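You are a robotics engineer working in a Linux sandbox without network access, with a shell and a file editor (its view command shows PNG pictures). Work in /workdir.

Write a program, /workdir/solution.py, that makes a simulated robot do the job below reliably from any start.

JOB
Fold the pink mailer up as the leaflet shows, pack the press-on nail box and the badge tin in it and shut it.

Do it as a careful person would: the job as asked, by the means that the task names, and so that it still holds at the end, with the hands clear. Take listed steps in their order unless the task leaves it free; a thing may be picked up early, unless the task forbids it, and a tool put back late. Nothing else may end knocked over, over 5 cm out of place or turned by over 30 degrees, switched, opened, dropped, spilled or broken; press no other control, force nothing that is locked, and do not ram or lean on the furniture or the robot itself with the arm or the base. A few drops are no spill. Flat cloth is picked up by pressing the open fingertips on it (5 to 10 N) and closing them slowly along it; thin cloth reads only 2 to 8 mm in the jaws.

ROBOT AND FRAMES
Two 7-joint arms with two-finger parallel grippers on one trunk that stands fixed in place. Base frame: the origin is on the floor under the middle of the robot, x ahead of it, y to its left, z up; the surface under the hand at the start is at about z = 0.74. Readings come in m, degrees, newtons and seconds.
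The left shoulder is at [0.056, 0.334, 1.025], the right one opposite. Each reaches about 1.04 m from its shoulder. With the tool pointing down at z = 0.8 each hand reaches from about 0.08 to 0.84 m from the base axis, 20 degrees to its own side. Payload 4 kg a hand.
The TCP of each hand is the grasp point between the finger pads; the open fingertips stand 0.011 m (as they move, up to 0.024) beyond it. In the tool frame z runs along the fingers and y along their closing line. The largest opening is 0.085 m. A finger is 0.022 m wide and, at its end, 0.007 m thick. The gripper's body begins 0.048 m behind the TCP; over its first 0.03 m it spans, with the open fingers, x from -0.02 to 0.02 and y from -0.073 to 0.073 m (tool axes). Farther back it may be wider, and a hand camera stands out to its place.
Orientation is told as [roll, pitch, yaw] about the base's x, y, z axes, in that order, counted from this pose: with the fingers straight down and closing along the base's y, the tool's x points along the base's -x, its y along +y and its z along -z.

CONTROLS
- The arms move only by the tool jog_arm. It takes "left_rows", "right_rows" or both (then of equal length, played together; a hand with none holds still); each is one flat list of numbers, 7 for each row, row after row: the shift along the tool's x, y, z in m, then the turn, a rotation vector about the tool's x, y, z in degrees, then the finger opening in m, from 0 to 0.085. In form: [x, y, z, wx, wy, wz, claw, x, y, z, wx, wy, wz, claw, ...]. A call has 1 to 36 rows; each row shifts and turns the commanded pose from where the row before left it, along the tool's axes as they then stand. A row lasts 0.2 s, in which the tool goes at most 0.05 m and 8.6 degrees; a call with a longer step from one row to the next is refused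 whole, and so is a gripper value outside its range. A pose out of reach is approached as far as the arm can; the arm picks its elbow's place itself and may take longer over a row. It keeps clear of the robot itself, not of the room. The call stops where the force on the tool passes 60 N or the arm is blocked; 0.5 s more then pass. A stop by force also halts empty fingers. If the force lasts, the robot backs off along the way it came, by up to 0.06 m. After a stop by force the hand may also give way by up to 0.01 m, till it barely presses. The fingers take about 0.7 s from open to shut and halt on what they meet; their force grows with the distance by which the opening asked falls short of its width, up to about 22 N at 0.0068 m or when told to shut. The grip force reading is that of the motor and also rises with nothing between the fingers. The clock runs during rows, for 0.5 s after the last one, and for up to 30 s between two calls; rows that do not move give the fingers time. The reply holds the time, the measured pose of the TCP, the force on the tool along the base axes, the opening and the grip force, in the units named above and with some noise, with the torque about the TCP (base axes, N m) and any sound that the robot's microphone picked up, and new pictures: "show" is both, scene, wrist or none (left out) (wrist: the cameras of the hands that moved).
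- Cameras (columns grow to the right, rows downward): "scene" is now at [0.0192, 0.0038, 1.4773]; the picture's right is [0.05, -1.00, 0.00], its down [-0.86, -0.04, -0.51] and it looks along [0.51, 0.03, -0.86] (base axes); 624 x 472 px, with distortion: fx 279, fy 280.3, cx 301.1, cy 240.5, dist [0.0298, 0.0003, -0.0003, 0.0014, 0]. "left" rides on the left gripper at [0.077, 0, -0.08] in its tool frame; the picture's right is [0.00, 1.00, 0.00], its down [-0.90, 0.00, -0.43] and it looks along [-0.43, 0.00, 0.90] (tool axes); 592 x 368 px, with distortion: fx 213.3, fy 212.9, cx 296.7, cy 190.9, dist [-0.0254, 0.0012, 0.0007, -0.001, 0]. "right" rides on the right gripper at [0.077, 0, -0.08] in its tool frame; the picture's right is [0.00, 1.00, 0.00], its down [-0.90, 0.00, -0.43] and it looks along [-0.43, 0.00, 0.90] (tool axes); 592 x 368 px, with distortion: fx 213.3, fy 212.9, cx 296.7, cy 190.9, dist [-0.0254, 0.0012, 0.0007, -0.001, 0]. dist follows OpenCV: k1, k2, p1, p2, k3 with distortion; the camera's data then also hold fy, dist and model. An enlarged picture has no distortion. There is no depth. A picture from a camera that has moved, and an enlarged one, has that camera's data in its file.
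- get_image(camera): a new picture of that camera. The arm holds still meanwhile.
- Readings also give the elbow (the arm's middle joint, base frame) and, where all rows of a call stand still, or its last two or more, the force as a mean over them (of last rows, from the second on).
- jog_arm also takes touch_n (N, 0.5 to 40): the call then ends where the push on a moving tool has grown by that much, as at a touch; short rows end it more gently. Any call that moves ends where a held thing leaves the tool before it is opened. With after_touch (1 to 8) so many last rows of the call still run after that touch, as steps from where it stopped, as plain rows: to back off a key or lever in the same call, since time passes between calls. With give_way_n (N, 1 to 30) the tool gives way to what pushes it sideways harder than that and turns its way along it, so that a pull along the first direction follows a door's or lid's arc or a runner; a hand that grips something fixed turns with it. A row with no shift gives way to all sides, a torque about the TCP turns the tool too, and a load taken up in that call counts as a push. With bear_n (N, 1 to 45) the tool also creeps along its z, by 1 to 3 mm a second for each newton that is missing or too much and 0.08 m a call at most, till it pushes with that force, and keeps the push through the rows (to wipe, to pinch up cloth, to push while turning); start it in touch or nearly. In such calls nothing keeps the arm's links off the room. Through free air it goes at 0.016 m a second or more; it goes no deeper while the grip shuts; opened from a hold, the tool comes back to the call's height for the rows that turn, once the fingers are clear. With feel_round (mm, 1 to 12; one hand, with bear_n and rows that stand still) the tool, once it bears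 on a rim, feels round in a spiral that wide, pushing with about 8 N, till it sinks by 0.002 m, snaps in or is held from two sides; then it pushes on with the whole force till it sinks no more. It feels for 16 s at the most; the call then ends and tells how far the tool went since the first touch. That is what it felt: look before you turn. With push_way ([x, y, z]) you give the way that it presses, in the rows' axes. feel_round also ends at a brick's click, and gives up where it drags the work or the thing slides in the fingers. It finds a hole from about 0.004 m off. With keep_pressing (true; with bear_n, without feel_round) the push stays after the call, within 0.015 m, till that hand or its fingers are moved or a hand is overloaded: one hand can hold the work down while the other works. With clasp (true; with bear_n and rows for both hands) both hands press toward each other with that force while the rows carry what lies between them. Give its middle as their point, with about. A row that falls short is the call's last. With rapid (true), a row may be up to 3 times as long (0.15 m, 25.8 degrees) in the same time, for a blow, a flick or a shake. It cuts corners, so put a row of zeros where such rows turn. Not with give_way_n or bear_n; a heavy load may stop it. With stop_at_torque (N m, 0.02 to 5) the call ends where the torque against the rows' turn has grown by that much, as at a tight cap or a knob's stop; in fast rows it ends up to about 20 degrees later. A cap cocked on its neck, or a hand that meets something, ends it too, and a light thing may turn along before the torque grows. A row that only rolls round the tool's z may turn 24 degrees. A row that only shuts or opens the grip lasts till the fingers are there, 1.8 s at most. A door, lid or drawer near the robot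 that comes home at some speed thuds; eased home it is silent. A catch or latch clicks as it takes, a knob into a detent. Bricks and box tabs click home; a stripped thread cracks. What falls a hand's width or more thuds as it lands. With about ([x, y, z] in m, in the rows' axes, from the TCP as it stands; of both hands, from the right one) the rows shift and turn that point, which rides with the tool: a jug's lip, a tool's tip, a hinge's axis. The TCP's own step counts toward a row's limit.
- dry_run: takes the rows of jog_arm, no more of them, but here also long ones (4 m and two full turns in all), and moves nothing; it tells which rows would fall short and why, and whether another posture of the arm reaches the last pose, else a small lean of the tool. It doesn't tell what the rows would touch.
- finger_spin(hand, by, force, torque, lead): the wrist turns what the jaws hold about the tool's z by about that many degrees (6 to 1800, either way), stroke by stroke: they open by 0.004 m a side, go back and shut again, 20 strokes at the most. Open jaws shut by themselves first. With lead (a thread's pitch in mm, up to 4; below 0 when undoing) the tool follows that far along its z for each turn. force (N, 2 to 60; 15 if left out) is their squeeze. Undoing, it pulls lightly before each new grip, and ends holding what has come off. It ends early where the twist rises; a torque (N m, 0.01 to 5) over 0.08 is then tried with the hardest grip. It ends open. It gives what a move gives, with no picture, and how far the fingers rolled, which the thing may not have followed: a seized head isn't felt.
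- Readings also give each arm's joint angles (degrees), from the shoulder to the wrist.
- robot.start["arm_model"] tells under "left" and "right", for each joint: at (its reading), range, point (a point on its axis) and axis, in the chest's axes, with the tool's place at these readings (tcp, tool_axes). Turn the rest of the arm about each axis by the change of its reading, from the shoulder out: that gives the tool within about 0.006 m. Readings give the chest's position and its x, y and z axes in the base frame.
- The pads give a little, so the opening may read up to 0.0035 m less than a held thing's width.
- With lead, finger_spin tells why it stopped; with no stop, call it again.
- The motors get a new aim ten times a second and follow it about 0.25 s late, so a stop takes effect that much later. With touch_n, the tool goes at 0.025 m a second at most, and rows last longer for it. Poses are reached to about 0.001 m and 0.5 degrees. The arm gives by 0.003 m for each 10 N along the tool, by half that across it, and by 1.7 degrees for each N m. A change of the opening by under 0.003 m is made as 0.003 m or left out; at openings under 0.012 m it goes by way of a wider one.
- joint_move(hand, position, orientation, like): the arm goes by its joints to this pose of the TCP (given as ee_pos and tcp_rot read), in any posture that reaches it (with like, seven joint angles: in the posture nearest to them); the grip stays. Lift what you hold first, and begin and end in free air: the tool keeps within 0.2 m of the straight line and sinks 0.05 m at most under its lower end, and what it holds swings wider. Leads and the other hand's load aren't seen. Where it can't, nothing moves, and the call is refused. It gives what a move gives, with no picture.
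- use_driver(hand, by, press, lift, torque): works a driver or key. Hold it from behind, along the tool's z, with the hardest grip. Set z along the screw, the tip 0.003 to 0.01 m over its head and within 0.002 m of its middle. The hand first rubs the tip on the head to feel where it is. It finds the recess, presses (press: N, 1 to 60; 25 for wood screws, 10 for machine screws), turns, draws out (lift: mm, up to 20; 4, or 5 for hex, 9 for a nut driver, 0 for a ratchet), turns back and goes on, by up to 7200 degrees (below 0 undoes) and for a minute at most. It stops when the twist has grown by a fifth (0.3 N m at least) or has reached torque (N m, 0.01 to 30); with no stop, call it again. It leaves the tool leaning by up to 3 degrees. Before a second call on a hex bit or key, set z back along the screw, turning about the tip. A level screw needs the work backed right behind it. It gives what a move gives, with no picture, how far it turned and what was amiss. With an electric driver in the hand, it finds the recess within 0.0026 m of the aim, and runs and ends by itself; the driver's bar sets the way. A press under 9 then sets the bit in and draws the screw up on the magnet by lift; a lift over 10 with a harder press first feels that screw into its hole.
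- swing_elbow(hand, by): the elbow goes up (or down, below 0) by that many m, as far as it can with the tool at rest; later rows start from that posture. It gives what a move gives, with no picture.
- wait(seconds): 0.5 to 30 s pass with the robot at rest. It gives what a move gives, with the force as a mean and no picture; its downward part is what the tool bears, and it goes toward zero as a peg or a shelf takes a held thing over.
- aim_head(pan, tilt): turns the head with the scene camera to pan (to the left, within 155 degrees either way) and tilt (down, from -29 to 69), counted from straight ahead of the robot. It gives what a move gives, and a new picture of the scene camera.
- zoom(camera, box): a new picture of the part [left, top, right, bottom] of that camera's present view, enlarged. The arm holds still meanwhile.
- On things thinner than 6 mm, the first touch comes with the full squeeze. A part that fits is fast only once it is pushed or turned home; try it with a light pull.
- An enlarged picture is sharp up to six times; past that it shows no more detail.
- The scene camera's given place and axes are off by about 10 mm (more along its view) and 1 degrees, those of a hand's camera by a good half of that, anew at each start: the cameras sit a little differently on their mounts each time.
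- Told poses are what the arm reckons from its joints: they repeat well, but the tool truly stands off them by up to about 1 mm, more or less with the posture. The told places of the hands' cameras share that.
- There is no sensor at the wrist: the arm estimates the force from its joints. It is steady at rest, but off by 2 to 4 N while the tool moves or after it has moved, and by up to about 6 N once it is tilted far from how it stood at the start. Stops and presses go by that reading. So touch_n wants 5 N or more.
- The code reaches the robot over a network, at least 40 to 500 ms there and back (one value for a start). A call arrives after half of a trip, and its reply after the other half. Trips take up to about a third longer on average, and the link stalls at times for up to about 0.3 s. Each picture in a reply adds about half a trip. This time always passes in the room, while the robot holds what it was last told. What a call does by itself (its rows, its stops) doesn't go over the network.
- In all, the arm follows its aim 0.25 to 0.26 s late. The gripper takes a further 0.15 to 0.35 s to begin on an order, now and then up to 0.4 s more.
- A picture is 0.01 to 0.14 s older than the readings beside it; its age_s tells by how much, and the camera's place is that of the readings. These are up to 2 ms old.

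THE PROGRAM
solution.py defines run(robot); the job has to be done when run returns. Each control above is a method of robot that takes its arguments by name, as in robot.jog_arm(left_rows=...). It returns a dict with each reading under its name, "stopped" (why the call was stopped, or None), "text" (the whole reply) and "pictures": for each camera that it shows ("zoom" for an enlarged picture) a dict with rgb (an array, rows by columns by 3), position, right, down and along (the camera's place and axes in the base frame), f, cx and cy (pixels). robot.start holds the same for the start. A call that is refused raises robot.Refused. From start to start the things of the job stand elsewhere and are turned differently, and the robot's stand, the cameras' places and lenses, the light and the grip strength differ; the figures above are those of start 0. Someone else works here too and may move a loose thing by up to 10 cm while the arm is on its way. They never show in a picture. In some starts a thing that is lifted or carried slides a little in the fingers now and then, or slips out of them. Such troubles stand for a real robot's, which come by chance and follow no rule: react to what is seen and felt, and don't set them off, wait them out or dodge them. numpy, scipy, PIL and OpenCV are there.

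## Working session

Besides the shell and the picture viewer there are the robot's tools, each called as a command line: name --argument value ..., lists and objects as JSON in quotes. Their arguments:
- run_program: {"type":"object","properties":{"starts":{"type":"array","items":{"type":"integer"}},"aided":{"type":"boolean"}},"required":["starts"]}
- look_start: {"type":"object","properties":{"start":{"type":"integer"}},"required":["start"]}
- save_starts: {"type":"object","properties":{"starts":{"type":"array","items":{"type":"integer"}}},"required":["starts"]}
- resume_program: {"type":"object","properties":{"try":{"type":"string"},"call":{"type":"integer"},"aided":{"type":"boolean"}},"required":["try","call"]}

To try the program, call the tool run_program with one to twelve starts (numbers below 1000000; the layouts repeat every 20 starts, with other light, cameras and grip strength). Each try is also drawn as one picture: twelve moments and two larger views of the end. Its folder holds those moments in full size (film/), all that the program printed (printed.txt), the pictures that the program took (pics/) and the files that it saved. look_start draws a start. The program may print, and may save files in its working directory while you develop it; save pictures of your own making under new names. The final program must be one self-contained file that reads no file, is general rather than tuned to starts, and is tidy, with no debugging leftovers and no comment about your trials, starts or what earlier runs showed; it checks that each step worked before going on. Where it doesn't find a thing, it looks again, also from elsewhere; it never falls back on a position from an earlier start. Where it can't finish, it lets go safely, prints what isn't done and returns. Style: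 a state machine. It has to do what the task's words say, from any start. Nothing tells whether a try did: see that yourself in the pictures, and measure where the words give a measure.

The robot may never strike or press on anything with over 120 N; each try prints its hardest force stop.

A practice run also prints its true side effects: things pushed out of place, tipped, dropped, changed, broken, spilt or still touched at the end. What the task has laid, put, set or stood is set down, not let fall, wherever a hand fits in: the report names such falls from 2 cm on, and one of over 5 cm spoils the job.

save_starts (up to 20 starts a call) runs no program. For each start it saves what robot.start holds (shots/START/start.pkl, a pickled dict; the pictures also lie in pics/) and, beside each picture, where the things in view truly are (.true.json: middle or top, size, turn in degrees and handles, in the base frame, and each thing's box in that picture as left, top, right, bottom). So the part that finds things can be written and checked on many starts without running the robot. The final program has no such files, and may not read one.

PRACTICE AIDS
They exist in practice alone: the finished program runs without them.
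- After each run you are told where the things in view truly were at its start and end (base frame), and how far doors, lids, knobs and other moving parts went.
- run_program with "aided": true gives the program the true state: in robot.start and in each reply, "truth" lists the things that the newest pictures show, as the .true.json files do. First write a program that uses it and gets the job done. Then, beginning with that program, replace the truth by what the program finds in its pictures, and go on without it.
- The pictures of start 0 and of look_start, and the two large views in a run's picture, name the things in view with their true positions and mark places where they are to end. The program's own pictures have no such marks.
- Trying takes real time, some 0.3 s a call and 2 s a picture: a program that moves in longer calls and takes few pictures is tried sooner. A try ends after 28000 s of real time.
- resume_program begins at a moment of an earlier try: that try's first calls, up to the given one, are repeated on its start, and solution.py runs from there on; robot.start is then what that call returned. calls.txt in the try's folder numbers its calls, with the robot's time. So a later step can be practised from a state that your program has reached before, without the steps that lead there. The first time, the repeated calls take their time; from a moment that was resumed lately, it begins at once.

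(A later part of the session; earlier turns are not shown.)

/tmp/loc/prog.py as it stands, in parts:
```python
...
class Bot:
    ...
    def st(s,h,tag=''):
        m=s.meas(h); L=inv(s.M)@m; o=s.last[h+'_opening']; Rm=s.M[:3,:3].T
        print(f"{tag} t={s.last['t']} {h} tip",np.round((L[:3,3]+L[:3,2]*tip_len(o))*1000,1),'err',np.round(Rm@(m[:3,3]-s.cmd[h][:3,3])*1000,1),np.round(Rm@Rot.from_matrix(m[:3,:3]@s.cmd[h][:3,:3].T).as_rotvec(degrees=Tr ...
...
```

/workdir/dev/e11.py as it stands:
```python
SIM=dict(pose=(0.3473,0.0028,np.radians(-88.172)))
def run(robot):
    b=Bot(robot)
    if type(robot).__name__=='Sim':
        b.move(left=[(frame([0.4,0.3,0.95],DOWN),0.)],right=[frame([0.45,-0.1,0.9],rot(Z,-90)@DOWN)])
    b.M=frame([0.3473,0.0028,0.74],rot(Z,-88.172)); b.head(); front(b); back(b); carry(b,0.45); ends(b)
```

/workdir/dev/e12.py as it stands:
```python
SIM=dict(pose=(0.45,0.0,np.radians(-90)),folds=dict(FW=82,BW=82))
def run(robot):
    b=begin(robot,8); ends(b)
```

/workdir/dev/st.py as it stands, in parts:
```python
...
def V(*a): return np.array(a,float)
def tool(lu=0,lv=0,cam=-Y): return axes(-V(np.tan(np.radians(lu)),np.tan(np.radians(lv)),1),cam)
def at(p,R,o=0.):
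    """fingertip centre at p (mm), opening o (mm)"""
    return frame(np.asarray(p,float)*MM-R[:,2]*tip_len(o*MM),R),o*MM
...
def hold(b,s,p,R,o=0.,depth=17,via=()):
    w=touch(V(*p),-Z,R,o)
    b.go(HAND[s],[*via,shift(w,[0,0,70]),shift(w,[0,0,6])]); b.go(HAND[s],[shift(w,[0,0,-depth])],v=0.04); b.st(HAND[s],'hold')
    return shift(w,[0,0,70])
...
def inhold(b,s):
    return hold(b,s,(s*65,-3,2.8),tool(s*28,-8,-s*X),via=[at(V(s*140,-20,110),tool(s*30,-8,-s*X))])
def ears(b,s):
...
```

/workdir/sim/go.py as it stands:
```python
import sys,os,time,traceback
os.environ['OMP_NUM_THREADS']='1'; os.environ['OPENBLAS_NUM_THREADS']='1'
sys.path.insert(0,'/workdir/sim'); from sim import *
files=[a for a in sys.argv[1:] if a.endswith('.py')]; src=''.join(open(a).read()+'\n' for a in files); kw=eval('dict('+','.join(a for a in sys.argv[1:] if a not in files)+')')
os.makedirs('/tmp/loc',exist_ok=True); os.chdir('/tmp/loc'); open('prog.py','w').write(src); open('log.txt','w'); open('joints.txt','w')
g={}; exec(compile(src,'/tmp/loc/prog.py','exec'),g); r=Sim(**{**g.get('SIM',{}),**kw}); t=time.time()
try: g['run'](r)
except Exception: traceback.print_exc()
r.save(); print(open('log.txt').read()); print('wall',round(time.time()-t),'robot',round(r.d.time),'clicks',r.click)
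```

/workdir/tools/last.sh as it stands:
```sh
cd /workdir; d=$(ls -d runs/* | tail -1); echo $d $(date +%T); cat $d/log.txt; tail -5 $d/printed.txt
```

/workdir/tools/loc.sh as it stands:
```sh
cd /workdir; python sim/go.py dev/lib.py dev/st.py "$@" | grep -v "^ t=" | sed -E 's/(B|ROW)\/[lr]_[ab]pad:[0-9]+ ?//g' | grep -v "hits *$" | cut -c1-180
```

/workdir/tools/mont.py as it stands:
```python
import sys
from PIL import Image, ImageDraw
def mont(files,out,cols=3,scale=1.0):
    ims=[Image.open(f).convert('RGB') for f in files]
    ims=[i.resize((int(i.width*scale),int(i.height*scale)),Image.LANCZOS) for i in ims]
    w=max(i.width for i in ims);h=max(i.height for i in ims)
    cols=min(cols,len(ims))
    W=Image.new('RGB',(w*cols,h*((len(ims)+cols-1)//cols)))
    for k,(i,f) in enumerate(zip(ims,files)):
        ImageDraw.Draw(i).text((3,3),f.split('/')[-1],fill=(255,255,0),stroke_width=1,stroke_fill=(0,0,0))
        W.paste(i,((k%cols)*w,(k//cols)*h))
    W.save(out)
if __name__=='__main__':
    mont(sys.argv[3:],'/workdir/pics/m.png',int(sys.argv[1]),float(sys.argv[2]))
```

View /workdir/pics/m.png

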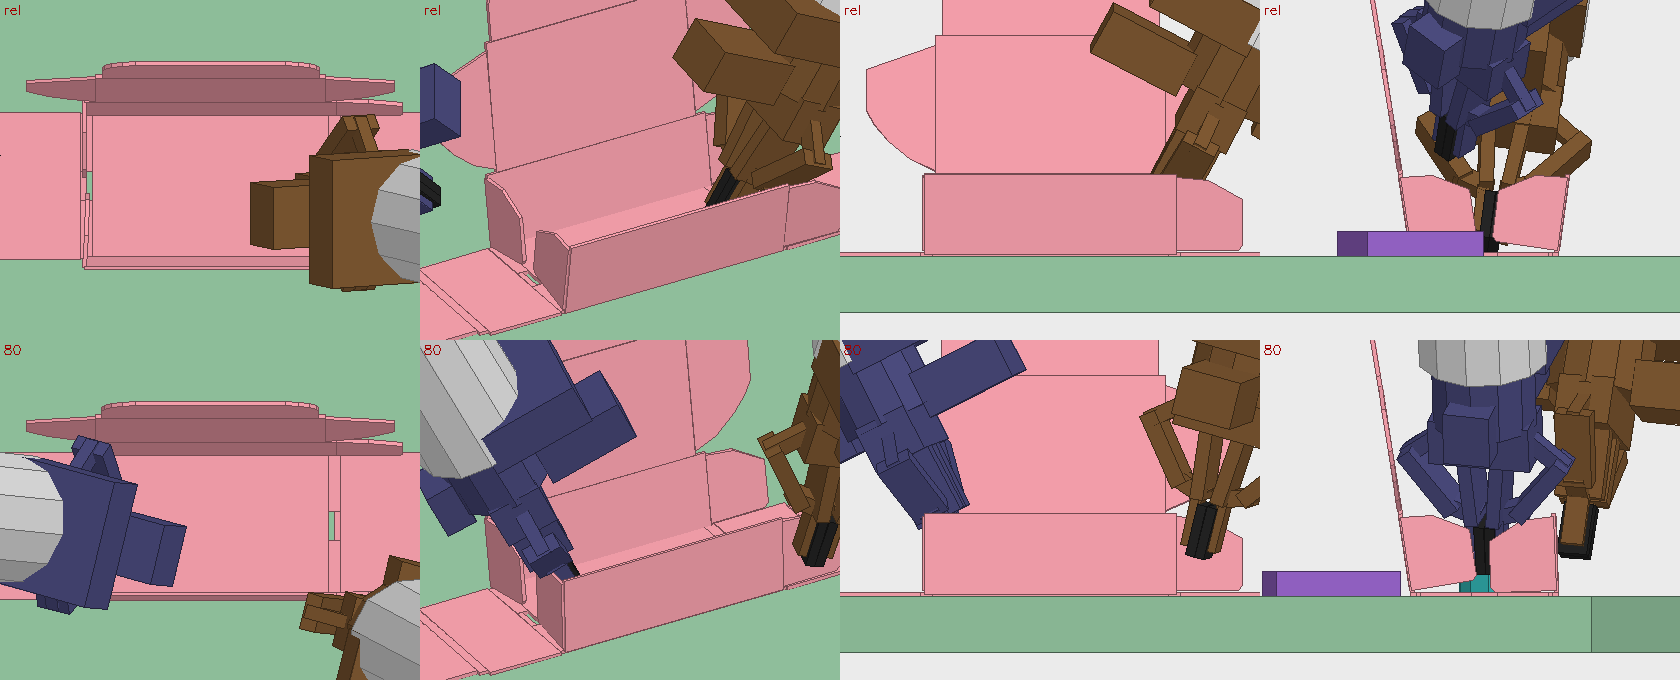

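```bash
cd /workdir; python - <<'E'
import re
s=open('dev/st.py').read()
s=s.replace("hold(b,s,(s*65,-3,2.8),tool(s*28,-8,-s*X),via=[at(V(s*140,-20,110),tool(s*30,-8,-s*X))])","hold(b,s,(s*36,-3,2.8),tool(s*22,-8,-s*X),via=[at(V(s*140,-20,110),tool(s*25,-8,-s*X))])")
open('dev/st.py','w').write(s)
E
time sh tools/loc.sh dev/e12.py
```

```text
hold t=8.3 right tip [36.  -3.1  7.1] err [-0.   0.  16.4] [-0.2 -0.1 -0. ] F [-0.1  0.5 36. ] o 0.0002
LOOK 80 13.3 BW=81 FW=82 LFE=84 |0 0 1 y-90.0 t0
     hits LFE/l_bpad:2 FW/r_bcoupler:1 LFE/l_bback:2
LOOK 160 19.2 BW=81 FW=71 LFE=160 |0 -0 1 y-90.0 t0
     hits FW/r_bcoupler:1 LFE/l_bback:3 LFE/l_bpad:2
LOOK rel 21.5 BW=81 FW=82 LFE=93 |0 -0 1 y-90.0 t0
     hits LFE/l_bpad:3 LFE/l_bback:2
LOOK 80 26.7 BW=90 FW=82 LBE=77 LFE=93 |0 -0 1 y-90.0 t0
     hits LBE/l_aback:2 LBE/l_apad:2 LBE/l_bpad:2
LOOK 160 32.6 BW=67 FW=82 LBE=156 LFE=93 |0 -0 1 y-90.0 t0
     hits LBE/l_bpad:3 LLW/l_bcoupler:2 LBE/l_bback:2
LOOK rel 34.9 BW=81 FW=82 LBE=90 LFE=93 |0 -0 1 y-90.0 t0
     hits LBE/l_bpad:2
hold t=41.6 left tip [-36.   -3.1   7.1] err [ 0.  -0.  16.4] [-0.2  0.1  0. ] F [ 0.1 -0.4 36. ] o 0.0002
LOOK 80 48.0 BW=81 FW=82 LBE=90 LFE=93 RFE=84 |0 0 1 y-90.0 t0
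     hits FW/l_acoupler:1 RFE/r_apad:2 RFE/r_aback:2
LOOK 160 53.9 BW=81 FW=71 LBE=90 LFE=93 RFE=160 |0 -0 1 y-90.0 t0
     hits FW/l_acoupler:1 RFE/r_aback:3 RFE/r_apad:2
LOOK rel 56.2 BW=81 FW=82 LBE=90 LFE=93 RFE=93 |0 -0 1 y-90.0 t0
     hits RFE/r_apad:2 RFE/r_aback:2
LOOK 80 61.4 BW=90 FW=82 LBE=90 LFE=93 RBE=77 RFE=93 |0 -0 1 y-90.0 t0
     hits RBE/r_bback:2 RBE/r_bpad:2 RBE/r_apad:2
LOOK 160 67.3 BW=67 FW=82 LBE=90 LFE=93 RBE=156 RFE=93 |0 -0 1 y-90.0 t0
     hits RBE/r_apad:3 RBE/r_aback:3
LOOK rel 69.6 BW=81 FW=82 LBE=90 LFE=93 RBE=90 RFE=93 |-0 -0 1 y-90.0 t0
     hits RBE/r_apad:2
pre t=73.4 right tip [225.5   0.6  -0.2] err [ 3.  -0.   0.1] [ 0.  -0.2 -0.3] F [ 6.7 -0.1  0.2] o 0.0443
A t=74.7 right tip [224.7   1.3   6.3] err [2.4 0.  0.1] [ 0.  -0.1 -0.3] F [5.2 0.1 0.2] o 0.0444
LOOK A 74.7 BW=81 FW=82 LBE=90 LFE=93 RBE=90 RFE=93 RIW=3 ROW=3 RWT=3 |-0 0 1 y-90.0 t0
     hits RIW/r_apad:5 r_bpad/table:0
B t=76.6 right tip [223.4  -0.6   1.9] err [ 2.6 -0.6  0.1] [-0.  -0.1  0. ] F [ 5.7 -1.2  0.3] o 0.0446
LOOK B 76.6 BW=81 FW=82 LBE=90 LFE=93 RBE=90 RFE=93 RIW=3 ROW=3 RWT=3 |-0 0 1 y-90.0 t0
     hits RIW/r_apad:5 RIW/r_bpad:5
LOOK 50 79.7 BW=81 FW=82 LBE=90 LFE=93 RBE=90 RFE=93 RIW=6 ROW=45 RWT=6 |-0 0 1 y-90.0 t0
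     hits RIW/r_apad:1 RIW/r_bpad:1
LOOK 93 84.8 BW=81 FW=82 LBE=90 LFE=93 RBE=92 RFE=93 ROW=91 |-0 0 1 y-90.0 t0
     hits RIW/r_apad:2 RIW/r_bpad:2 RWT/r_apad:1 RWT/r_bpad:1 
LOOK rel 86.5 BW=81 FW=82 LBE=90 LFE=93 RBE=90 RFE=93 ROW=48 |-0 0 1 y-90.0 t0
hold t=94.2 right tip [36.  -3.1  7.1] err [-0.   0.  16.3] [-0.2 -0.1 -0. ] F [-0.1 -0.  36. ] o 0.0002
pre t=97.0 left tip [-225.5   -0.6   -0.2] err [-3.   0.   0.1] [-0.   0.2 -0.3] F [-6.7  0.1  0.2] o 0.0443
A t=98.3 left tip [-224.9   -1.3    6.3] err [-2.5  0.   0.1] [-0.   0.1 -0.3] F [-5.5  0.   0.2] o 0.0444
LOOK A 98.3 BW=81 FW=82 LBE=90 LFE=93 LIW=3 LOW=3 LWT=3 RBE=90 RFE=93 ROW=48 |-0 0 1 y-90.0 t0
     hits LIW/l_apad:3 l_bpad/table:0
B t=100.2 left tip [-223.5    0.6    1.9] err [-2.7  0.6  0.1] [0.  0.1 0. ] F [-5.8  1.2  0.3] o 0.0446
LOOK B 100.2 BW=81 FW=82 LBE=90 LFE=93 LIW=3 LOW=3 LWT=3 RBE=90 RFE=93 ROW=48 |-0 0 1 y-90.0 t0
     hits LIW/l_apad:3 LIW/l_bpad:5
LOOK 50 103.3 BW=81 FW=82 LBE=90 LFE=93 LIW=6 LOW=45 LWT=6 RBE=90 RFE=93 ROW=48 |-0 0 1 y-90.0 t0
     hits LIW/l_apad:2 LIW/l_bpad:1
LOOK 93 108.4 BW=81 FW=82 LBE=92 LFE=93 LOW=91 RBE=90 RFE=93 ROW=48 |0 -0 1 y-90.0 t0
     hits LIW/l_apad:2 LIW/l_bpad:2 LWT/l_apad:2 LWT/l_bpad:2 LOW/l_apad:3 LOW/l_bpad:3
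LOOK rel 110.1 BW=81 FW=82 LBE=90 LFE=93 LOW=48 RBE=90 RFE=93 ROW=48 |0 -0 1 y-90.0 t0
     hits LOW/l_apad:1 LOW/l_bpad:2
LOOK flat 117.7 BW=81 FW=82 LBE=98 LFE=99 LIW=11 LOW=92 LWT=77 RBE=90 RFE=93 ROW=48 |0 -0 1 y-90.0 t0
     hits LIW/l_bback:2 LBE/LOW:2 LFE/LOW:2 LIW/l_bpad:4
LOOK down 119.0 BW=81 FW=82 LBE=89 LFE=90 LIW=45 LOW=90 LWT=98 RBE=90 RFE=93 ROW=48 |0 -0 1 y-90.0 t0
     hits LIW/l_bpad:4 LBE/LOW:1 FW/r_bcoupler:1 LFE/LOW:1 LBE/LWT:6 LFE/LWT:2 LOW/l_apad:8
LOOK near 120.1 BW=82 FW=82 LBE=89 LFE=89 LIW=76 LOW=89 LWT=97 RBE=90 RFE=93 ROW=48 |0 -0 1 y-90.0 t0
     hits FW/r_bcoupler:0 LFE/LWT:1 LBE/LOW:1 LBE/LWT:4 LIW/l_bpad:6 LOW/l_apad:8 B/LIW:1 LFE/LIW:1
LOOK shut 121.2 BW=81 FW=82 LBE=89 LFE=89 LIW=91 LOW=90 LWT=91 RBE=90 RFE=93 ROW=48 |0 -0 1 y-90.0 t0
     hits B/LIW:5 LBE/LWT:0 LOW/l_apad:10 LIW/l_bpad:8 LFE/LIW:2 LBE/LIW:2
LOOK free 122.7 BW=81 FW=82 LBE=90 LFE=91 LIW=90 LOW=90 LWT=90 RBE=90 RFE=93 ROW=48 |0 -0 1 y-90.0 t0
     hits LFE/LIW:0 LOW/l_apad:1 LIW/l_bpad:2
LOOK flat 132.3 BW=81 FW=82 LBE=89 LFE=89 LIW=91 LOW=90 LWT=91 RBE=98 RFE=99 RIW=11 ROW=92 RWT=77 |0 -0 1 y-90.0 t0
     hits LFE/LIW:4 LIW/l_bpad:9 LFE/LOW:1 LBE/LOW:1 LBE/LIW:5 LOW/l_apad:9 RIW/r_aback:2 RBE/ROW:2 RFE/ROW:2 RIW/r_apad:4
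LOOK down 133.6 BW=81 FW=82 LBE=89 LFE=89 LIW=91 LOW=90 LWT=91 RBE=89 RFE=90 RIW=46 ROW=90 RWT=97 |0 -0 1 y-90.0 t0
     hits LFE/LOW:0 LFE/LIW:3 LBE/LOW:0 LBE/LIW:4 LOW/l_apad:9 LIW/l_bpad:8 RIW/r_apad:4 RFE/ROW:1 RBE/ROW:1 RBE/RWT:5 RFE/RWT:3 
LOOK near 134.7 BW=81 FW=82 LBE=89 LFE=89 LIW=91 LOW=90 LWT=91 RBE=89 RFE=89 RIW=76 ROW=89 RWT=96 |0 -0 1 y-90.0 t0
     hits LFE/LOW:0 LFE/LIW:3 RFE/RWT:1 LBE/LOW:1 LBE/LIW:4 RBE/ROW:1 RBE/RWT:3 LOW/l_apad:9 LIW/l_bpad:8 RIW/r_apad:6 B/RIW:1 RFE/RIW:0
LOOK shut 135.8 BW=81 FW=82 LBE=89 LFE=89 LIW=91 LOW=90 LWT=91 RBE=89 RFE=89 RIW=91 ROW=90 RWT=91 |0 -0 1 y-90.0 t0
     hits B/RIW:4 LFE/LOW:0 LFE/LIW:3 LBE/LOW:0 LBE/LIW:4 RBE/RWT:1 LOW/l_apad:9 LIW/l_bpad:8 RIW/r_apad:8 RFE/RIW:2 RBE/RIW:2 RFE/ROW:0 RBE/ROW:0
LOOK free 137.3 BW=81 FW=82 LBE=89 LFE=89 LIW=91 LOW=90 LWT=91 RBE=90 RFE=91 RIW=90 ROW=90 RWT=90 |0 -0 2 y-90.0 t0
     hits LFE/LOW:0 LFE/LIW:4 LBE/LOW:1 LBE/LIW:4 LOW/l_apad:9 LIW/l_bpad:8 RIW/r_apad:2
LOOK done 139.6 BW=81 FW=82 LBE=90 LFE=91 LIW=90 LOW=90 LWT=90 RBE=90 RFE=91 RIW=90 ROW=90 RWT=90 |-0 -0 1 y-90.0 t0
     hits LFE/LOW:0 LFE/LIW:4 LBE/LOW:0 LBE/LIW:4 LOW/l_apad:9 LIW/l_bpad:8

wall 11 robot 140 clicks {'R', 'L'}
real	0m11.772s
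user	0m11.722s
sys	0m0.045s
```

```bash
cd /workdir; cat dev/lib.py dev/st.py dev/e11.py > solution.py
```

```text
(no output)
```

resume_program --try "015_start8" --call 7 --aided true

```text
start 8: the program ran to its end; ended at 300 s after 136 calls; force stops 2, the hardest at 68 N; side effects: none; picture: runs/019_start8/film.png
truly, at the start (base frame, m): pink mailer middle [0.43, 0.044, 0.741], turned -79.0 degrees; press-on nail box middle [0.503, 0.353, 0.749], turned 23.0 degrees; pink mailer inside top [0.434, 0.045, 0.743], turned -79.0 degrees; badge tin middle [0.524, -0.273, 0.749], turned -112.0 degrees; pink mailer left back ear middle [0.488, 0.169, 0.741], turned to 0.0 degrees (shut 90.0, open 0.0); pink mailer left inner wall middle [0.396, 0.227, 0.741], turned to -0.0 degrees (shut 90.0, open 0.0); pink mailer left wall top middle [0.402, 0.196, 0.741], turned to -0.0 degrees (shut 90.0, open 0.0); pink mailer left lid wing middle [0.569, 0.175, 0.741], turned to 0.0 degrees (shut 90.0, open 0.0); pink mailer left outer wall middle [0.408, 0.164, 0.741], turned to -0.0 degrees (shut 90.0, open 0.0); pink mailer back wall middle [0.51, 0.059, 0.741], turned to -0.0 degrees (shut 90.0, open 0.0); pink mailer left front ear middle [0.332, 0.14, 0.741], turned to -0.0 degrees (shut 90.0, open 0.0); pink mailer right inner wall middle [0.465, -0.139, 0.741], turned to -0.0 degrees (shut 90.0, open 0.0); pink mailer right wall top middle [0.459, -0.108, 0.741], turned to -0.0 degrees (shut 90.0, open 0.0); pink mailer lid middle [0.587, 0.073, 0.741], turned to -0.0 degrees (shut 90.0, open 0.0); pink mailer right outer wall middle [0.453, -0.077, 0.741], turned to -0.0 degrees (shut 90.0, open 0.0); pink mailer right front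 ear middle [0.373, -0.081, 0.741], turned to -0.0 degrees (shut 90.0, open 0.0)
truly, at the end (base frame, m): pink mailer middle [0.456, 0.158, 0.741], turned -92.0 degrees; press-on nail box middle [0.503, 0.353, 0.749], turned 23.0 degrees; pink mailer inside top [0.46, 0.158, 0.743], turned -92.0 degrees; badge tin middle [0.524, -0.273, 0.749], turned -112.0 degrees; pink mailer left lid wing middle [0.536, 0.259, 0.847], turned to -0.1 degrees (shut 90.0, open 0.0); pink mailer left inner wall middle [0.459, 0.26, 0.807], turned to 67.8 degrees (shut 90.0, open 0.0); pink mailer tuck flap middle [0.55, 0.155, 0.92], turned to 1.3 degrees (shut 90.0, open 0.0); pink mailer left wall top middle [0.46, 0.285, 0.792], turned to 32.9 degrees (shut 90.0, open 0.0); pink mailer left front ear middle [0.424, 0.248, 0.773], turned to 92.9 degrees (shut 90.0, open 0.0); pink mailer lid middle [0.533, 0.156, 0.846], turned to 0.4 degrees (shut 90.0, open 0.0); pink mailer left outer wall middle [0.459, 0.268, 0.765], turned to 54.4 degrees (shut 90.0, open 0.0); pink mailer left back ear middle [0.495, 0.246, 0.774], turned to 91.3 degrees (shut 90.0, open 0.0); pink mailer front wall middle [0.399, 0.16, 0.77], turned to 79.7 degrees (shut 90.0, open 0.0); pink mailer back wall middle [0.514, 0.156, 0.77], turned to 76.1 degrees (shut 90.0, open 0.0); pink mailer right lid wing middle [0.53, 0.053, 0.847], turned to -0.3 degrees (shut 90.0, open 0.0); pink mailer right front ear middle [0.418, 0.065, 0.773], turned to 80.1 degrees (shut 90.0, open 0.0)
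truly, parts that move: pink mailer left back ear turns from 90 (shut) to 0 (open) degrees: 0 at the start, -1.1 to 156.2 on the way, 91.3 at the end; pink mailer left inner wall turns from 90 (shut) to 0 (open) degrees: -0 at the start, -0 to 121.7 on the way, 67.8 at the end; pink mailer left wall top turns from 90 (shut) to 0 (open) degrees: -0 at the start, -0.4 to 65.9 on the way, 32.9 at the end; pink mailer left lid wing turns from 90 (shut) to 0 (open) degrees: 0 at the start, -0.1 to 0 on the way, -0.1 at the end; pink mailer left outer wall turns from 90 (shut) to 0 (open) degrees: -0 at the start, -0 to 99.3 on the way, 54.4 at the end; pink mailer back wall turns from 90 (shut) to 0 (open) degrees: -0 at the start, -0 to 139.7 on the way, 76.1 at the end; pink mailer left front ear turns from 90 (shut) to 0 (open) degrees: -0 at the start, -7.1 to 159.1 on the way, 92.9 at the end; pink mailer right inner wall turns from 90 (shut) to 0 (open) degrees: -0 at the start, -0.5 to 6.8 on the way, 0 at the end
```

```bash
. /workdir/tools/last.sh | cut -c1-170; cd /workdir; ls runs/019_start8/pics | grep png | wc -l; ls runs/019_start8/pics | grep png | tr '\n' ' '
```

```text
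runs/019_start8 00:41:52
hold t=20.2 right tip [-1.2 19.8  7.8] err [-1.4 -1.1 16.5] [-0.4 -0.5  0.4] F [ 5.7 -4.1 33.4] o 0.0844
pre t=25.6 left tip [   0.7 -121.4    0.7] err [ 0.  -4.4  0.7] [-0.4 -0.1 -0.5] F [-1.  -8.2  1.8] o 0.046
A t=26.8 left tip [   0.8 -121.     1.9] err [ 0.2 -3.9 -0.5] [-0.5  0.2 -0.6] F [ 0.5 -6.5  0.5] o 0.0456
LOOK A 26.8 FW=3 |-0 1 1 y-88.0 t0
B t=29.3 left tip [  -0.6 -118.9    1.6] err [-0.6 -3.4 -0.4] [-0.3  0.  -0.3] F [-1.3 -8.2 -0.3] o 0.0456
LOOK B 29.3 FW=4 |-1 2 1 y-89.0 t0
 t=32.4 left tip [  -0.4 -108.8   22.9] err [-0.5 -2.9 -0.1] [-0.3 -0.1 -0.3] F [-2.  -6.6 -1. ] o 0.046
LOOK 35 32.4 FW=30 |-1 3 1 y-88.0 t0
 t=42.0 left tip [  0.6 -26.7  30.4] err [ 0.5 -1.1  3.5] [ 0.2 -0.3 -0.2] F [-2.4 -3.9  8.1] o 0.046
LOOK 145 42.0 FW=138 LFE=-7 RFE=-7 |-1 3 1 y-88.0 t0
LOOK rel 45.6 FW=81 |-1 3 1 y-88.0 t0
   !! stopped in row 3 (right hand): the held thing left the tool; the commanded pose is now the measured one []
hold t=59.0 right tip [117.6 -12.5  11.7] err [-0.1 -0.5 15.8] [0.5 1.6 0.1] F [ 4.2  4.1 40.8] o 0.0
pre t=64.4 left tip [ 12.1 275.3   1.1] err [-2.3  3.9  1.1] [ 0.7  0.  -0.1] F [-2.9  5.9  1.7] o 0.056
A t=66.5 left tip [ 10.5 273.4  11. ] err [-2.5  2.3  0.5] [ 0.2  0.  -0. ] F [-2.8  3.7  1.3] o 0.056
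LOOK A 66.5 BW=3 FW=81 L=3 |-1 2 2 y-88.0 t0
B t=69.8 left tip [ 13.6 271.4   2.9] err [-1.3  2.1  0.9] [0.1 0.1 0.4] F [-0.1  2.8  1.3] o 0.056
LOOK B 69.8 BW=4 FW=81 L=4 |-1 1 2 y-88.0 t0
 t=72.2 left tip [ 14.1 259.2  54. ] err [-0.8  0.1 -0.1] [-0.1  0.1  0.2] F [-1.6  2.4  0.3] o 0.0556
LOOK 20 72.2 BW=12 FW=81 L=10 TF=3 |-1 1 2 y-88.0 t0
 t=76.1 left tip [ 14.9 197.8 146.9] err [-0.1  0.   0.2] [-0.   0.1  0.2] F [-1.5  0.8  0.1] o 0.0556
LOOK 50 76.1 BW=40 FW=81 L=13 TF=4 |-1 1 2 y-88.0 t0
 t=80.0 left tip [ 14.   99.7 191.1] err [-1.  -0.4 -0.7] [-0.   0.1  0.2] F [-0.1  0.1  2. ] o 0.056
LOOK 80 80.0 BW=71 FW=81 L=12 TF=4 |-1 1 2 y-88.0 t0
 t=91.6 left tip [ 14.4 -26.8  65.9] err [-0.6 -0.1  0.4] [ 0.  -0.   0.3] F [-0.6  1.   2.7] o 0.056
LOOK 145 91.6 BW=140 FW=81 L=11 RBE=-7 |-2 1 2 y-88.0 t0
LOOK rel 96.2 BW=80 FW=81 |-2 1 2 y-88.0 t0
LOOK free 99.8 BW=80 FW=81 |-1 1 1 y-88.0 t0
 t=105.2 right tip [ 29.9 -54.8  24.5] err [-0.   0.1  0.1] [-0.1  0.2 -0.2] F [0.1 0.2 0.4] o 0.0028
mailer at [  0.4494  -0.     -90.2355] 5
hold t=116.7 right tip [35.9 -3.4  6. ] err [ 0.  -0.5 15.1] [0.4 0.2 0.2] F [ 6.1 -5.9 31.7] o 0.0
 t=122.6 left tip [-106.4  -20.6   29. ] err [-0.6 -0.1  0.2] [-0.1 -0.1  0.1] F [-2.  -0.3  0.5] o 0.0
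LOOK 80 122.6 BW=78 FW=80 LFE=83 |0 -0 1 y-90.0 t0
 t=130.5 left tip [-61.8 -37.3  33.1] err [-1.1 -0.2  0.4] [-0.1 -0.1  0.1] F [-1.4  1.4  1.5] o 0.0
LOOK 160 130.5 BW=78 FW=70 LFE=159 |-0 1 1 y-90.0 t0
LOOK rel 133.9 BW=78 FW=70 LFE=93 |-0 1 1 y-90.0 t0
 t=141.1 left tip [-107.6   21.    28.5] err [-0.4  0.4 -0.3] [ 0.   0.1 -0.1] F [-2.  -0.3  1.2] o 0.0
LOOK 80 141.1 BW=87 FW=70 LBE=78 LFE=93 |-1 1 1 y-90.0 t0
 t=148.8 left tip [-60.7  38.7  32.2] err [-0.5  0.3  0.1] [ 0.   0.1 -0.1] F [-1.7 -2.1  2.5] o 0.0
LOOK 160 148.8 BW=68 FW=70 LBE=156 LFE=93 |-1 1 1 y-90.0 t0
LOOK rel 152.0 BW=68 FW=70 LBE=91 LFE=93 |-1 1 1 y-90.0 t0
hold t=161.2 left tip [-36.9  -3.9   5.8] err [-0.9 -1.  15. ] [ 0.4  0.1 -0.2] F [-5.9 -7.4 33.9] o 0.0
 t=168.3 right tip [105.8 -20.9  29.7] err [-0.  -0.5  0.9] [ 0.  0. -0.] F [ 2.2 -0.9 -0.8] o 0.0
LOOK 80 168.3 BW=68 FW=80 LBE=91 LFE=93 RFE=83 |0 -0 1 y-90.0 t0
 t=176.1 right tip [ 60.4 -38.2  33.6] err [-0.2 -1.1  0.9] [ 0.  0. -0.] F [1.3 0.4 0.1] o 0.0
LOOK 160 176.1 BW=68 FW=70 LBE=91 LFE=93 RFE=161 |0 -0 1 y-90.0 t0
LOOK rel 179.4 BW=68 FW=70 LBE=91 LFE=93 RFE=94 |-0 1 1 y-90.0 t0
 t=186.0 right tip [107.4  20.   29.7] err [ 0.1 -0.7  0.9] [ 0.3 -0.1  0.1] F [1.3 1.7 0.3] o 0.0
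LOOK 80 186.0 BW=88 FW=70 LBE=91 LFE=93 RBE=78 RFE=94 |-0 1 1 y-90.0 t0
 t=193.7 right tip [60.2 37.1 33.3] err [ 0.  -1.3  1.2] [ 0.2 -0.1  0.1] F [ 0.7 -0.6 -0.3] o 0.0
LOOK 160 193.7 BW=69 FW=70 LBE=91 LFE=93 RBE=153 RFE=94 |-0 1 1 y-90.0 t0
LOOK rel 196.9 BW=69 FW=70 LBE=91 LFE=93 RBE=89 RFE=94 |-0 1 1 y-90.0 t0
pre t=202.1 right tip [226.5  -0.5   1. ] err [ 4.  -1.1  0.8] [ 0.1 -0.3 -0.5] F [7.4 1.1 0.8] o 0.0468
A t=203.8 right tip [225.5   0.2   7.7] err [ 3.  -1.1  1.1] [ 0.2 -0.3 -0.7] F [4.7 1.9 1.8] o 0.0468
LOOK A 203.8 BW=69 FW=70 LBE=91 LFE=93 RFE=94 RIW=3 ROW=3 RWT=3 |-0 1 1 y-90.0 t0
B t=206.6 right tip [224.4  -1.8   2.9] err [ 3.5 -1.8  0.7] [-0.  -0.3 -0.1] F [ 6.3 -0.3  1.6] o 0.0468
LOOK B 206.6 BW=69 FW=70 LBE=91 LFE=93 RFE=94 RIW=4 ROW=3 RWT=4 |-0 1 1 y-90.0 t0
 t=211.5 right tip [168.3  -0.6  71. ] err [ 0.5 -0.7  0.1] [ 0.3 -0.3 -0.1] F [ 2.   1.4 -3.1] o 0.0464
LOOK 50 211.5 BW=69 FW=70 LBE=91 LFE=93 RBE=89 RFE=94 RIW=7 ROW=44 RWT=8 |-0 1 1 y-90.0 t0
 t=219.0 right tip [101.5  -0.1  36.4] err [ 1.3 -0.2  0.7] [-0.1  0.  -0.1] F [ 1.1  0.  -2.5] o 0.046
LOOK 93 219.0 BW=69 FW=70 LBE=91 LFE=93 RBE=94 RFE=94 ROW=92 |-0 1 1 y-90.0 t0
LOOK rel 222.4 BW=69 FW=70 LBE=91 LFE=93 RBE=89 RFE=94 ROW=50 |-0 1 1 y-90.0 t0
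hold t=232.0 right tip [35.9 -3.2  6. ] err [-0.2 -0.4 15.2] [ 0.6 -0.2 -0.1] F [ 5.2 -7.2 33.9] o 0.0
pre t=236.4 left tip [-227.    -0.5    0.4] err [-4.4  0.1  0.4] [ 0.1  0.5 -0.1] F [-7.1  0.1  1.4] o 0.0456
A t=238.1 left tip [-226.    -1.3    7. ] err [-3.5 -0.1  0.6] [ 0.1  0.6 -0.1] F [-4.9 -0.9  1.8] o 0.0456
LOOK A 238.1 BW=69 FW=70 LIW=2 LOW=3 LWT=3 RBE=89 RFE=94 ROW=50 |-1 1 1 y-90.0 t0
B t=240.9 left tip [-225.1    0.3    1.8] err [-4.3  0.2 -0.2] [0.2 0.1 0.1] F [-6.7  1.3  1.5] o 0.0456
LOOK B 240.9 BW=69 FW=70 LIW=2 LOW=3 LWT=3 RBE=89 RFE=94 ROW=50 |-1 1 1 y-90.0 t0
 t=244.9 left tip [-168.7   -1.    71.7] err [-0.9 -1.   0.8] [ 0.1  0.2 -0.1] F [-1.3  0.8  0.7] o 0.046
LOOK 50 244.9 BW=69 FW=70 LBE=91 LFE=93 LIW=7 LOW=44 LWT=8 RBE=89 RFE=94 ROW=50 |-1 1 1 y-90.0 t0
 t=251.8 left tip [-101.9   -0.5   36. ] err [-1.7 -0.5  0.4] [ 0.1  0.2 -0.1] F [-3.8 -0.4  0.8] o 0.0456
LOOK 93 251.8 BW=69 FW=70 LBE=94 LFE=94 LOW=92 RBE=89 RFE=94 ROW=50 |-1 1 1 y-90.0 t0
LOOK rel 254.7 BW=69 FW=70 LBE=91 LFE=93 LOW=50 RBE=89 RFE=94 ROW=50 |-1 1 1 y-90.0 t0
 t=263.6 left tip [-75.5  -5.2  54.1] err [-2.  -0.1  0.7] [-0.2  0.1  0.2] F [-2.6  0.7  5.1] o 0.05
LOOK flat 263.6 BW=68 FW=69 LBE=118 LFE=119 LIW=15 LOW=99 LWT=66 RBE=89 RFE=94 ROW=50 |-1 1 1 y-90.0 t0
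 t=265.8 left tip [-69.5  -4.7  45.1] err [ 9.6  0.2 18.1] [ 0.6 -2.1 -0.7] F [ 3.9 -5.7 36.2] o 0.04
LOOK down 265.8 BW=68 FW=68 LBE=116 LFE=117 LIW=72 LOW=99 LWT=41 RBE=89 RFE=94 ROW=50 |-1 1 1 y-90.0 t0
 t=267.9 left tip [-74.3  -4.7  46.6] err [12.   0.3 23.8] [ 0.4 -2.7 -0.6] F [ 5.5 -8.3 45.6] o 0.03
LOOK near 267.9 BW=66 FW=67 LBE=108 LFE=109 LIW=106 LOW=98 LWT=15 RBE=89 RFE=94 ROW=50 |-1 1 1 y-90.0 t0
 t=269.9 left tip [-86.1  -5.1  28.7] err [ 3.9 -0.2  6.6] [0.3 0.  0.2] F [ 2.5 -3.6 15.5] o 0.02
LOOK shut 269.9 BW=66 FW=68 LBE=90 LFE=90 LIW=122 LOW=90 LWT=39 RBE=89 RFE=94 ROW=50 |-1 1 1 y-90.0 t0
LOOK free 274.1 BW=66 FW=67 LBE=88 LFE=87 LIW=71 LOW=61 LWT=34 RBE=89 RFE=94 ROW=50 |-2 2 1 y-90.0 t0
   !! stopped in row 3 (left hand): the force on the tool passed its limit at 68 N (the readings are from after the stop); the commanded pose is now the measured one ['st
   !! stopped in row 2 (left hand): the force on the tool passed its limit at 68 N (the readings are from after the stop); the commanded pose is now the measured one ['st
 t=277.6 left tip [-69.4  -3.2  57.1] err [0. 0. 0.] [0. 0. 0.] F [-0.9 -0.8  5.9] o 0.0
   !! None ['stops so far: 2, the hardest at 68 N']
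   !! None ['stops so far: 2, the hardest at 68 N']
 t=286.1 right tip [73.7 -5.4 52.6] err [ 0.3 -0.3 -0.9] [-0.1  0.1 -0.1] F [1.2 0.8 0.8] o 0.05
LOOK flat 286.1 BW=77 FW=80 LBE=91 LFE=93 RBE=79 RFE=80 ROW=44 |-138 3 1 y-91.0 t0
   !! None ['stops so far: 2, the hardest at 68 N']
 t=288.3 right tip [80.  -4.5 25.3] err [ 0.1  0.5 -1.1] [0.1 0.1 0.1] F [-0.1 -0.8  0.6] o 0.036
LOOK down 288.3 BW=76 FW=80 LBE=91 LFE=93 RBE=79 RFE=80 ROW=39 |-156 5 1 y-91.0 t0
   !! None ['stops so far: 2, the hardest at 68 N']
 t=290.4 right tip [87.4 -5.1 20.5] err [-0.1 -0.1 -1.5] [0.  0.  0.1] F [ 0.5 -0.4  2.2] o 0.0148
LOOK near 290.4 BW=76 FW=80 LBE=91 LFE=93 RBE=79 RFE=80 ROW=39 |-158 6 1 y-92.0 t0
   !! None ['stops so far: 2, the hardest at 68 N']
 t=292.5 right tip [89.6 -4.9 20.6] err [-0.4  0.  -1.4] [0.1 0.  0.1] F [0.3 0.5 1.3] o 0.008
LOOK shut 292.5 BW=76 FW=80 LBE=91 LFE=93 RBE=79 RFE=80 ROW=39 |-158 6 1 y-92.0 t0
   !! None ['stops so far: 2, the hardest at 68 N']
LOOK free 295.5 BW=76 FW=80 LBE=91 LFE=93 RBE=79 RFE=80 ROW=39 |-158 6 1 y-92.0 t0
   !! None ['stops so far: 2, the hardest at 68 N']
LOOK done 298.7 BW=76 FW=80 LBE=91 LFE=93 LIW=68 LOW=54 LWT=33 RFE=80 |-158 6 1 y-92.0 t0
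50
011_zoom.png 012_scene.png 019_zoom.png 022_zoom.png 024_zoom.png 029_zoom.png 031_zoom.png 043_zoom.png 046_zoom.png 048_zoom.png 051_zoom.png 053_zoom.png 058_zoom.png 060_zoom.png 063_zoom.png 068_scene.png 069_zoom.png 075_zoom.png 079_zoom.png 081_zoom.png 085_zoom.png 089_zoom.png 091_zoom.png 099_zoom.png 102_zoom.png 105_zoom.png 108_zoom.png 112_zoom.png 114_zoom.png 118_zoom.png 121_zoom.png 123_zoom.png 127_zoom.png 129_zoom.png 137_zoom.png 139_zoom.png 142_zoom.png 145_zoom.png 147_zoom.png 151_zoom.png 153_zoom.png 155_zoom.png 157_zoom.png 160_zoom.png 165_zoom.png 167_zoom.png 170_zoom.png 172_zoom.png 174_zoom.png 176_zoom.png 
```

```bash
cd /workdir; d=runs/019_start8/pics; python tools/mont.py 3 0.9 $d/147_zoom.png $d/151_zoom.png $d/153_zoom.png $d/155_zoom.png $d/157_zoom.png $d/160_zoom.png; grep -n "" runs/019_start8/calls.txt | sed -n '100,122p' | cut -c1-100
```

```text
100:100 222.4 s jog_arm
101:101 222.8 s zoom
102:102 226.3 s jog_arm
103:103 230.5 s jog_arm
104:104 232.0 s jog_arm
105:105 234.6 s jog_arm
106:106 236.4 s jog_arm
107:107 238.1 s jog_arm
108:108 238.4 s zoom
109:109 240.9 s jog_arm
110:110 241.2 s zoom
111:111 244.9 s jog_arm
112:112 245.3 s zoom
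113:113 247.9 s jog_arm
114:114 251.8 s wait
115:115 252.2 s zoom
116:116 254.7 s jog_arm
117:117 255.0 s zoom
118:118 259.1 s jog_arm
119:119 263.6 s jog_arm
120:120 263.9 s zoom
121:121 265.8 s jog_arm
122:122 266.2 s zoom
```

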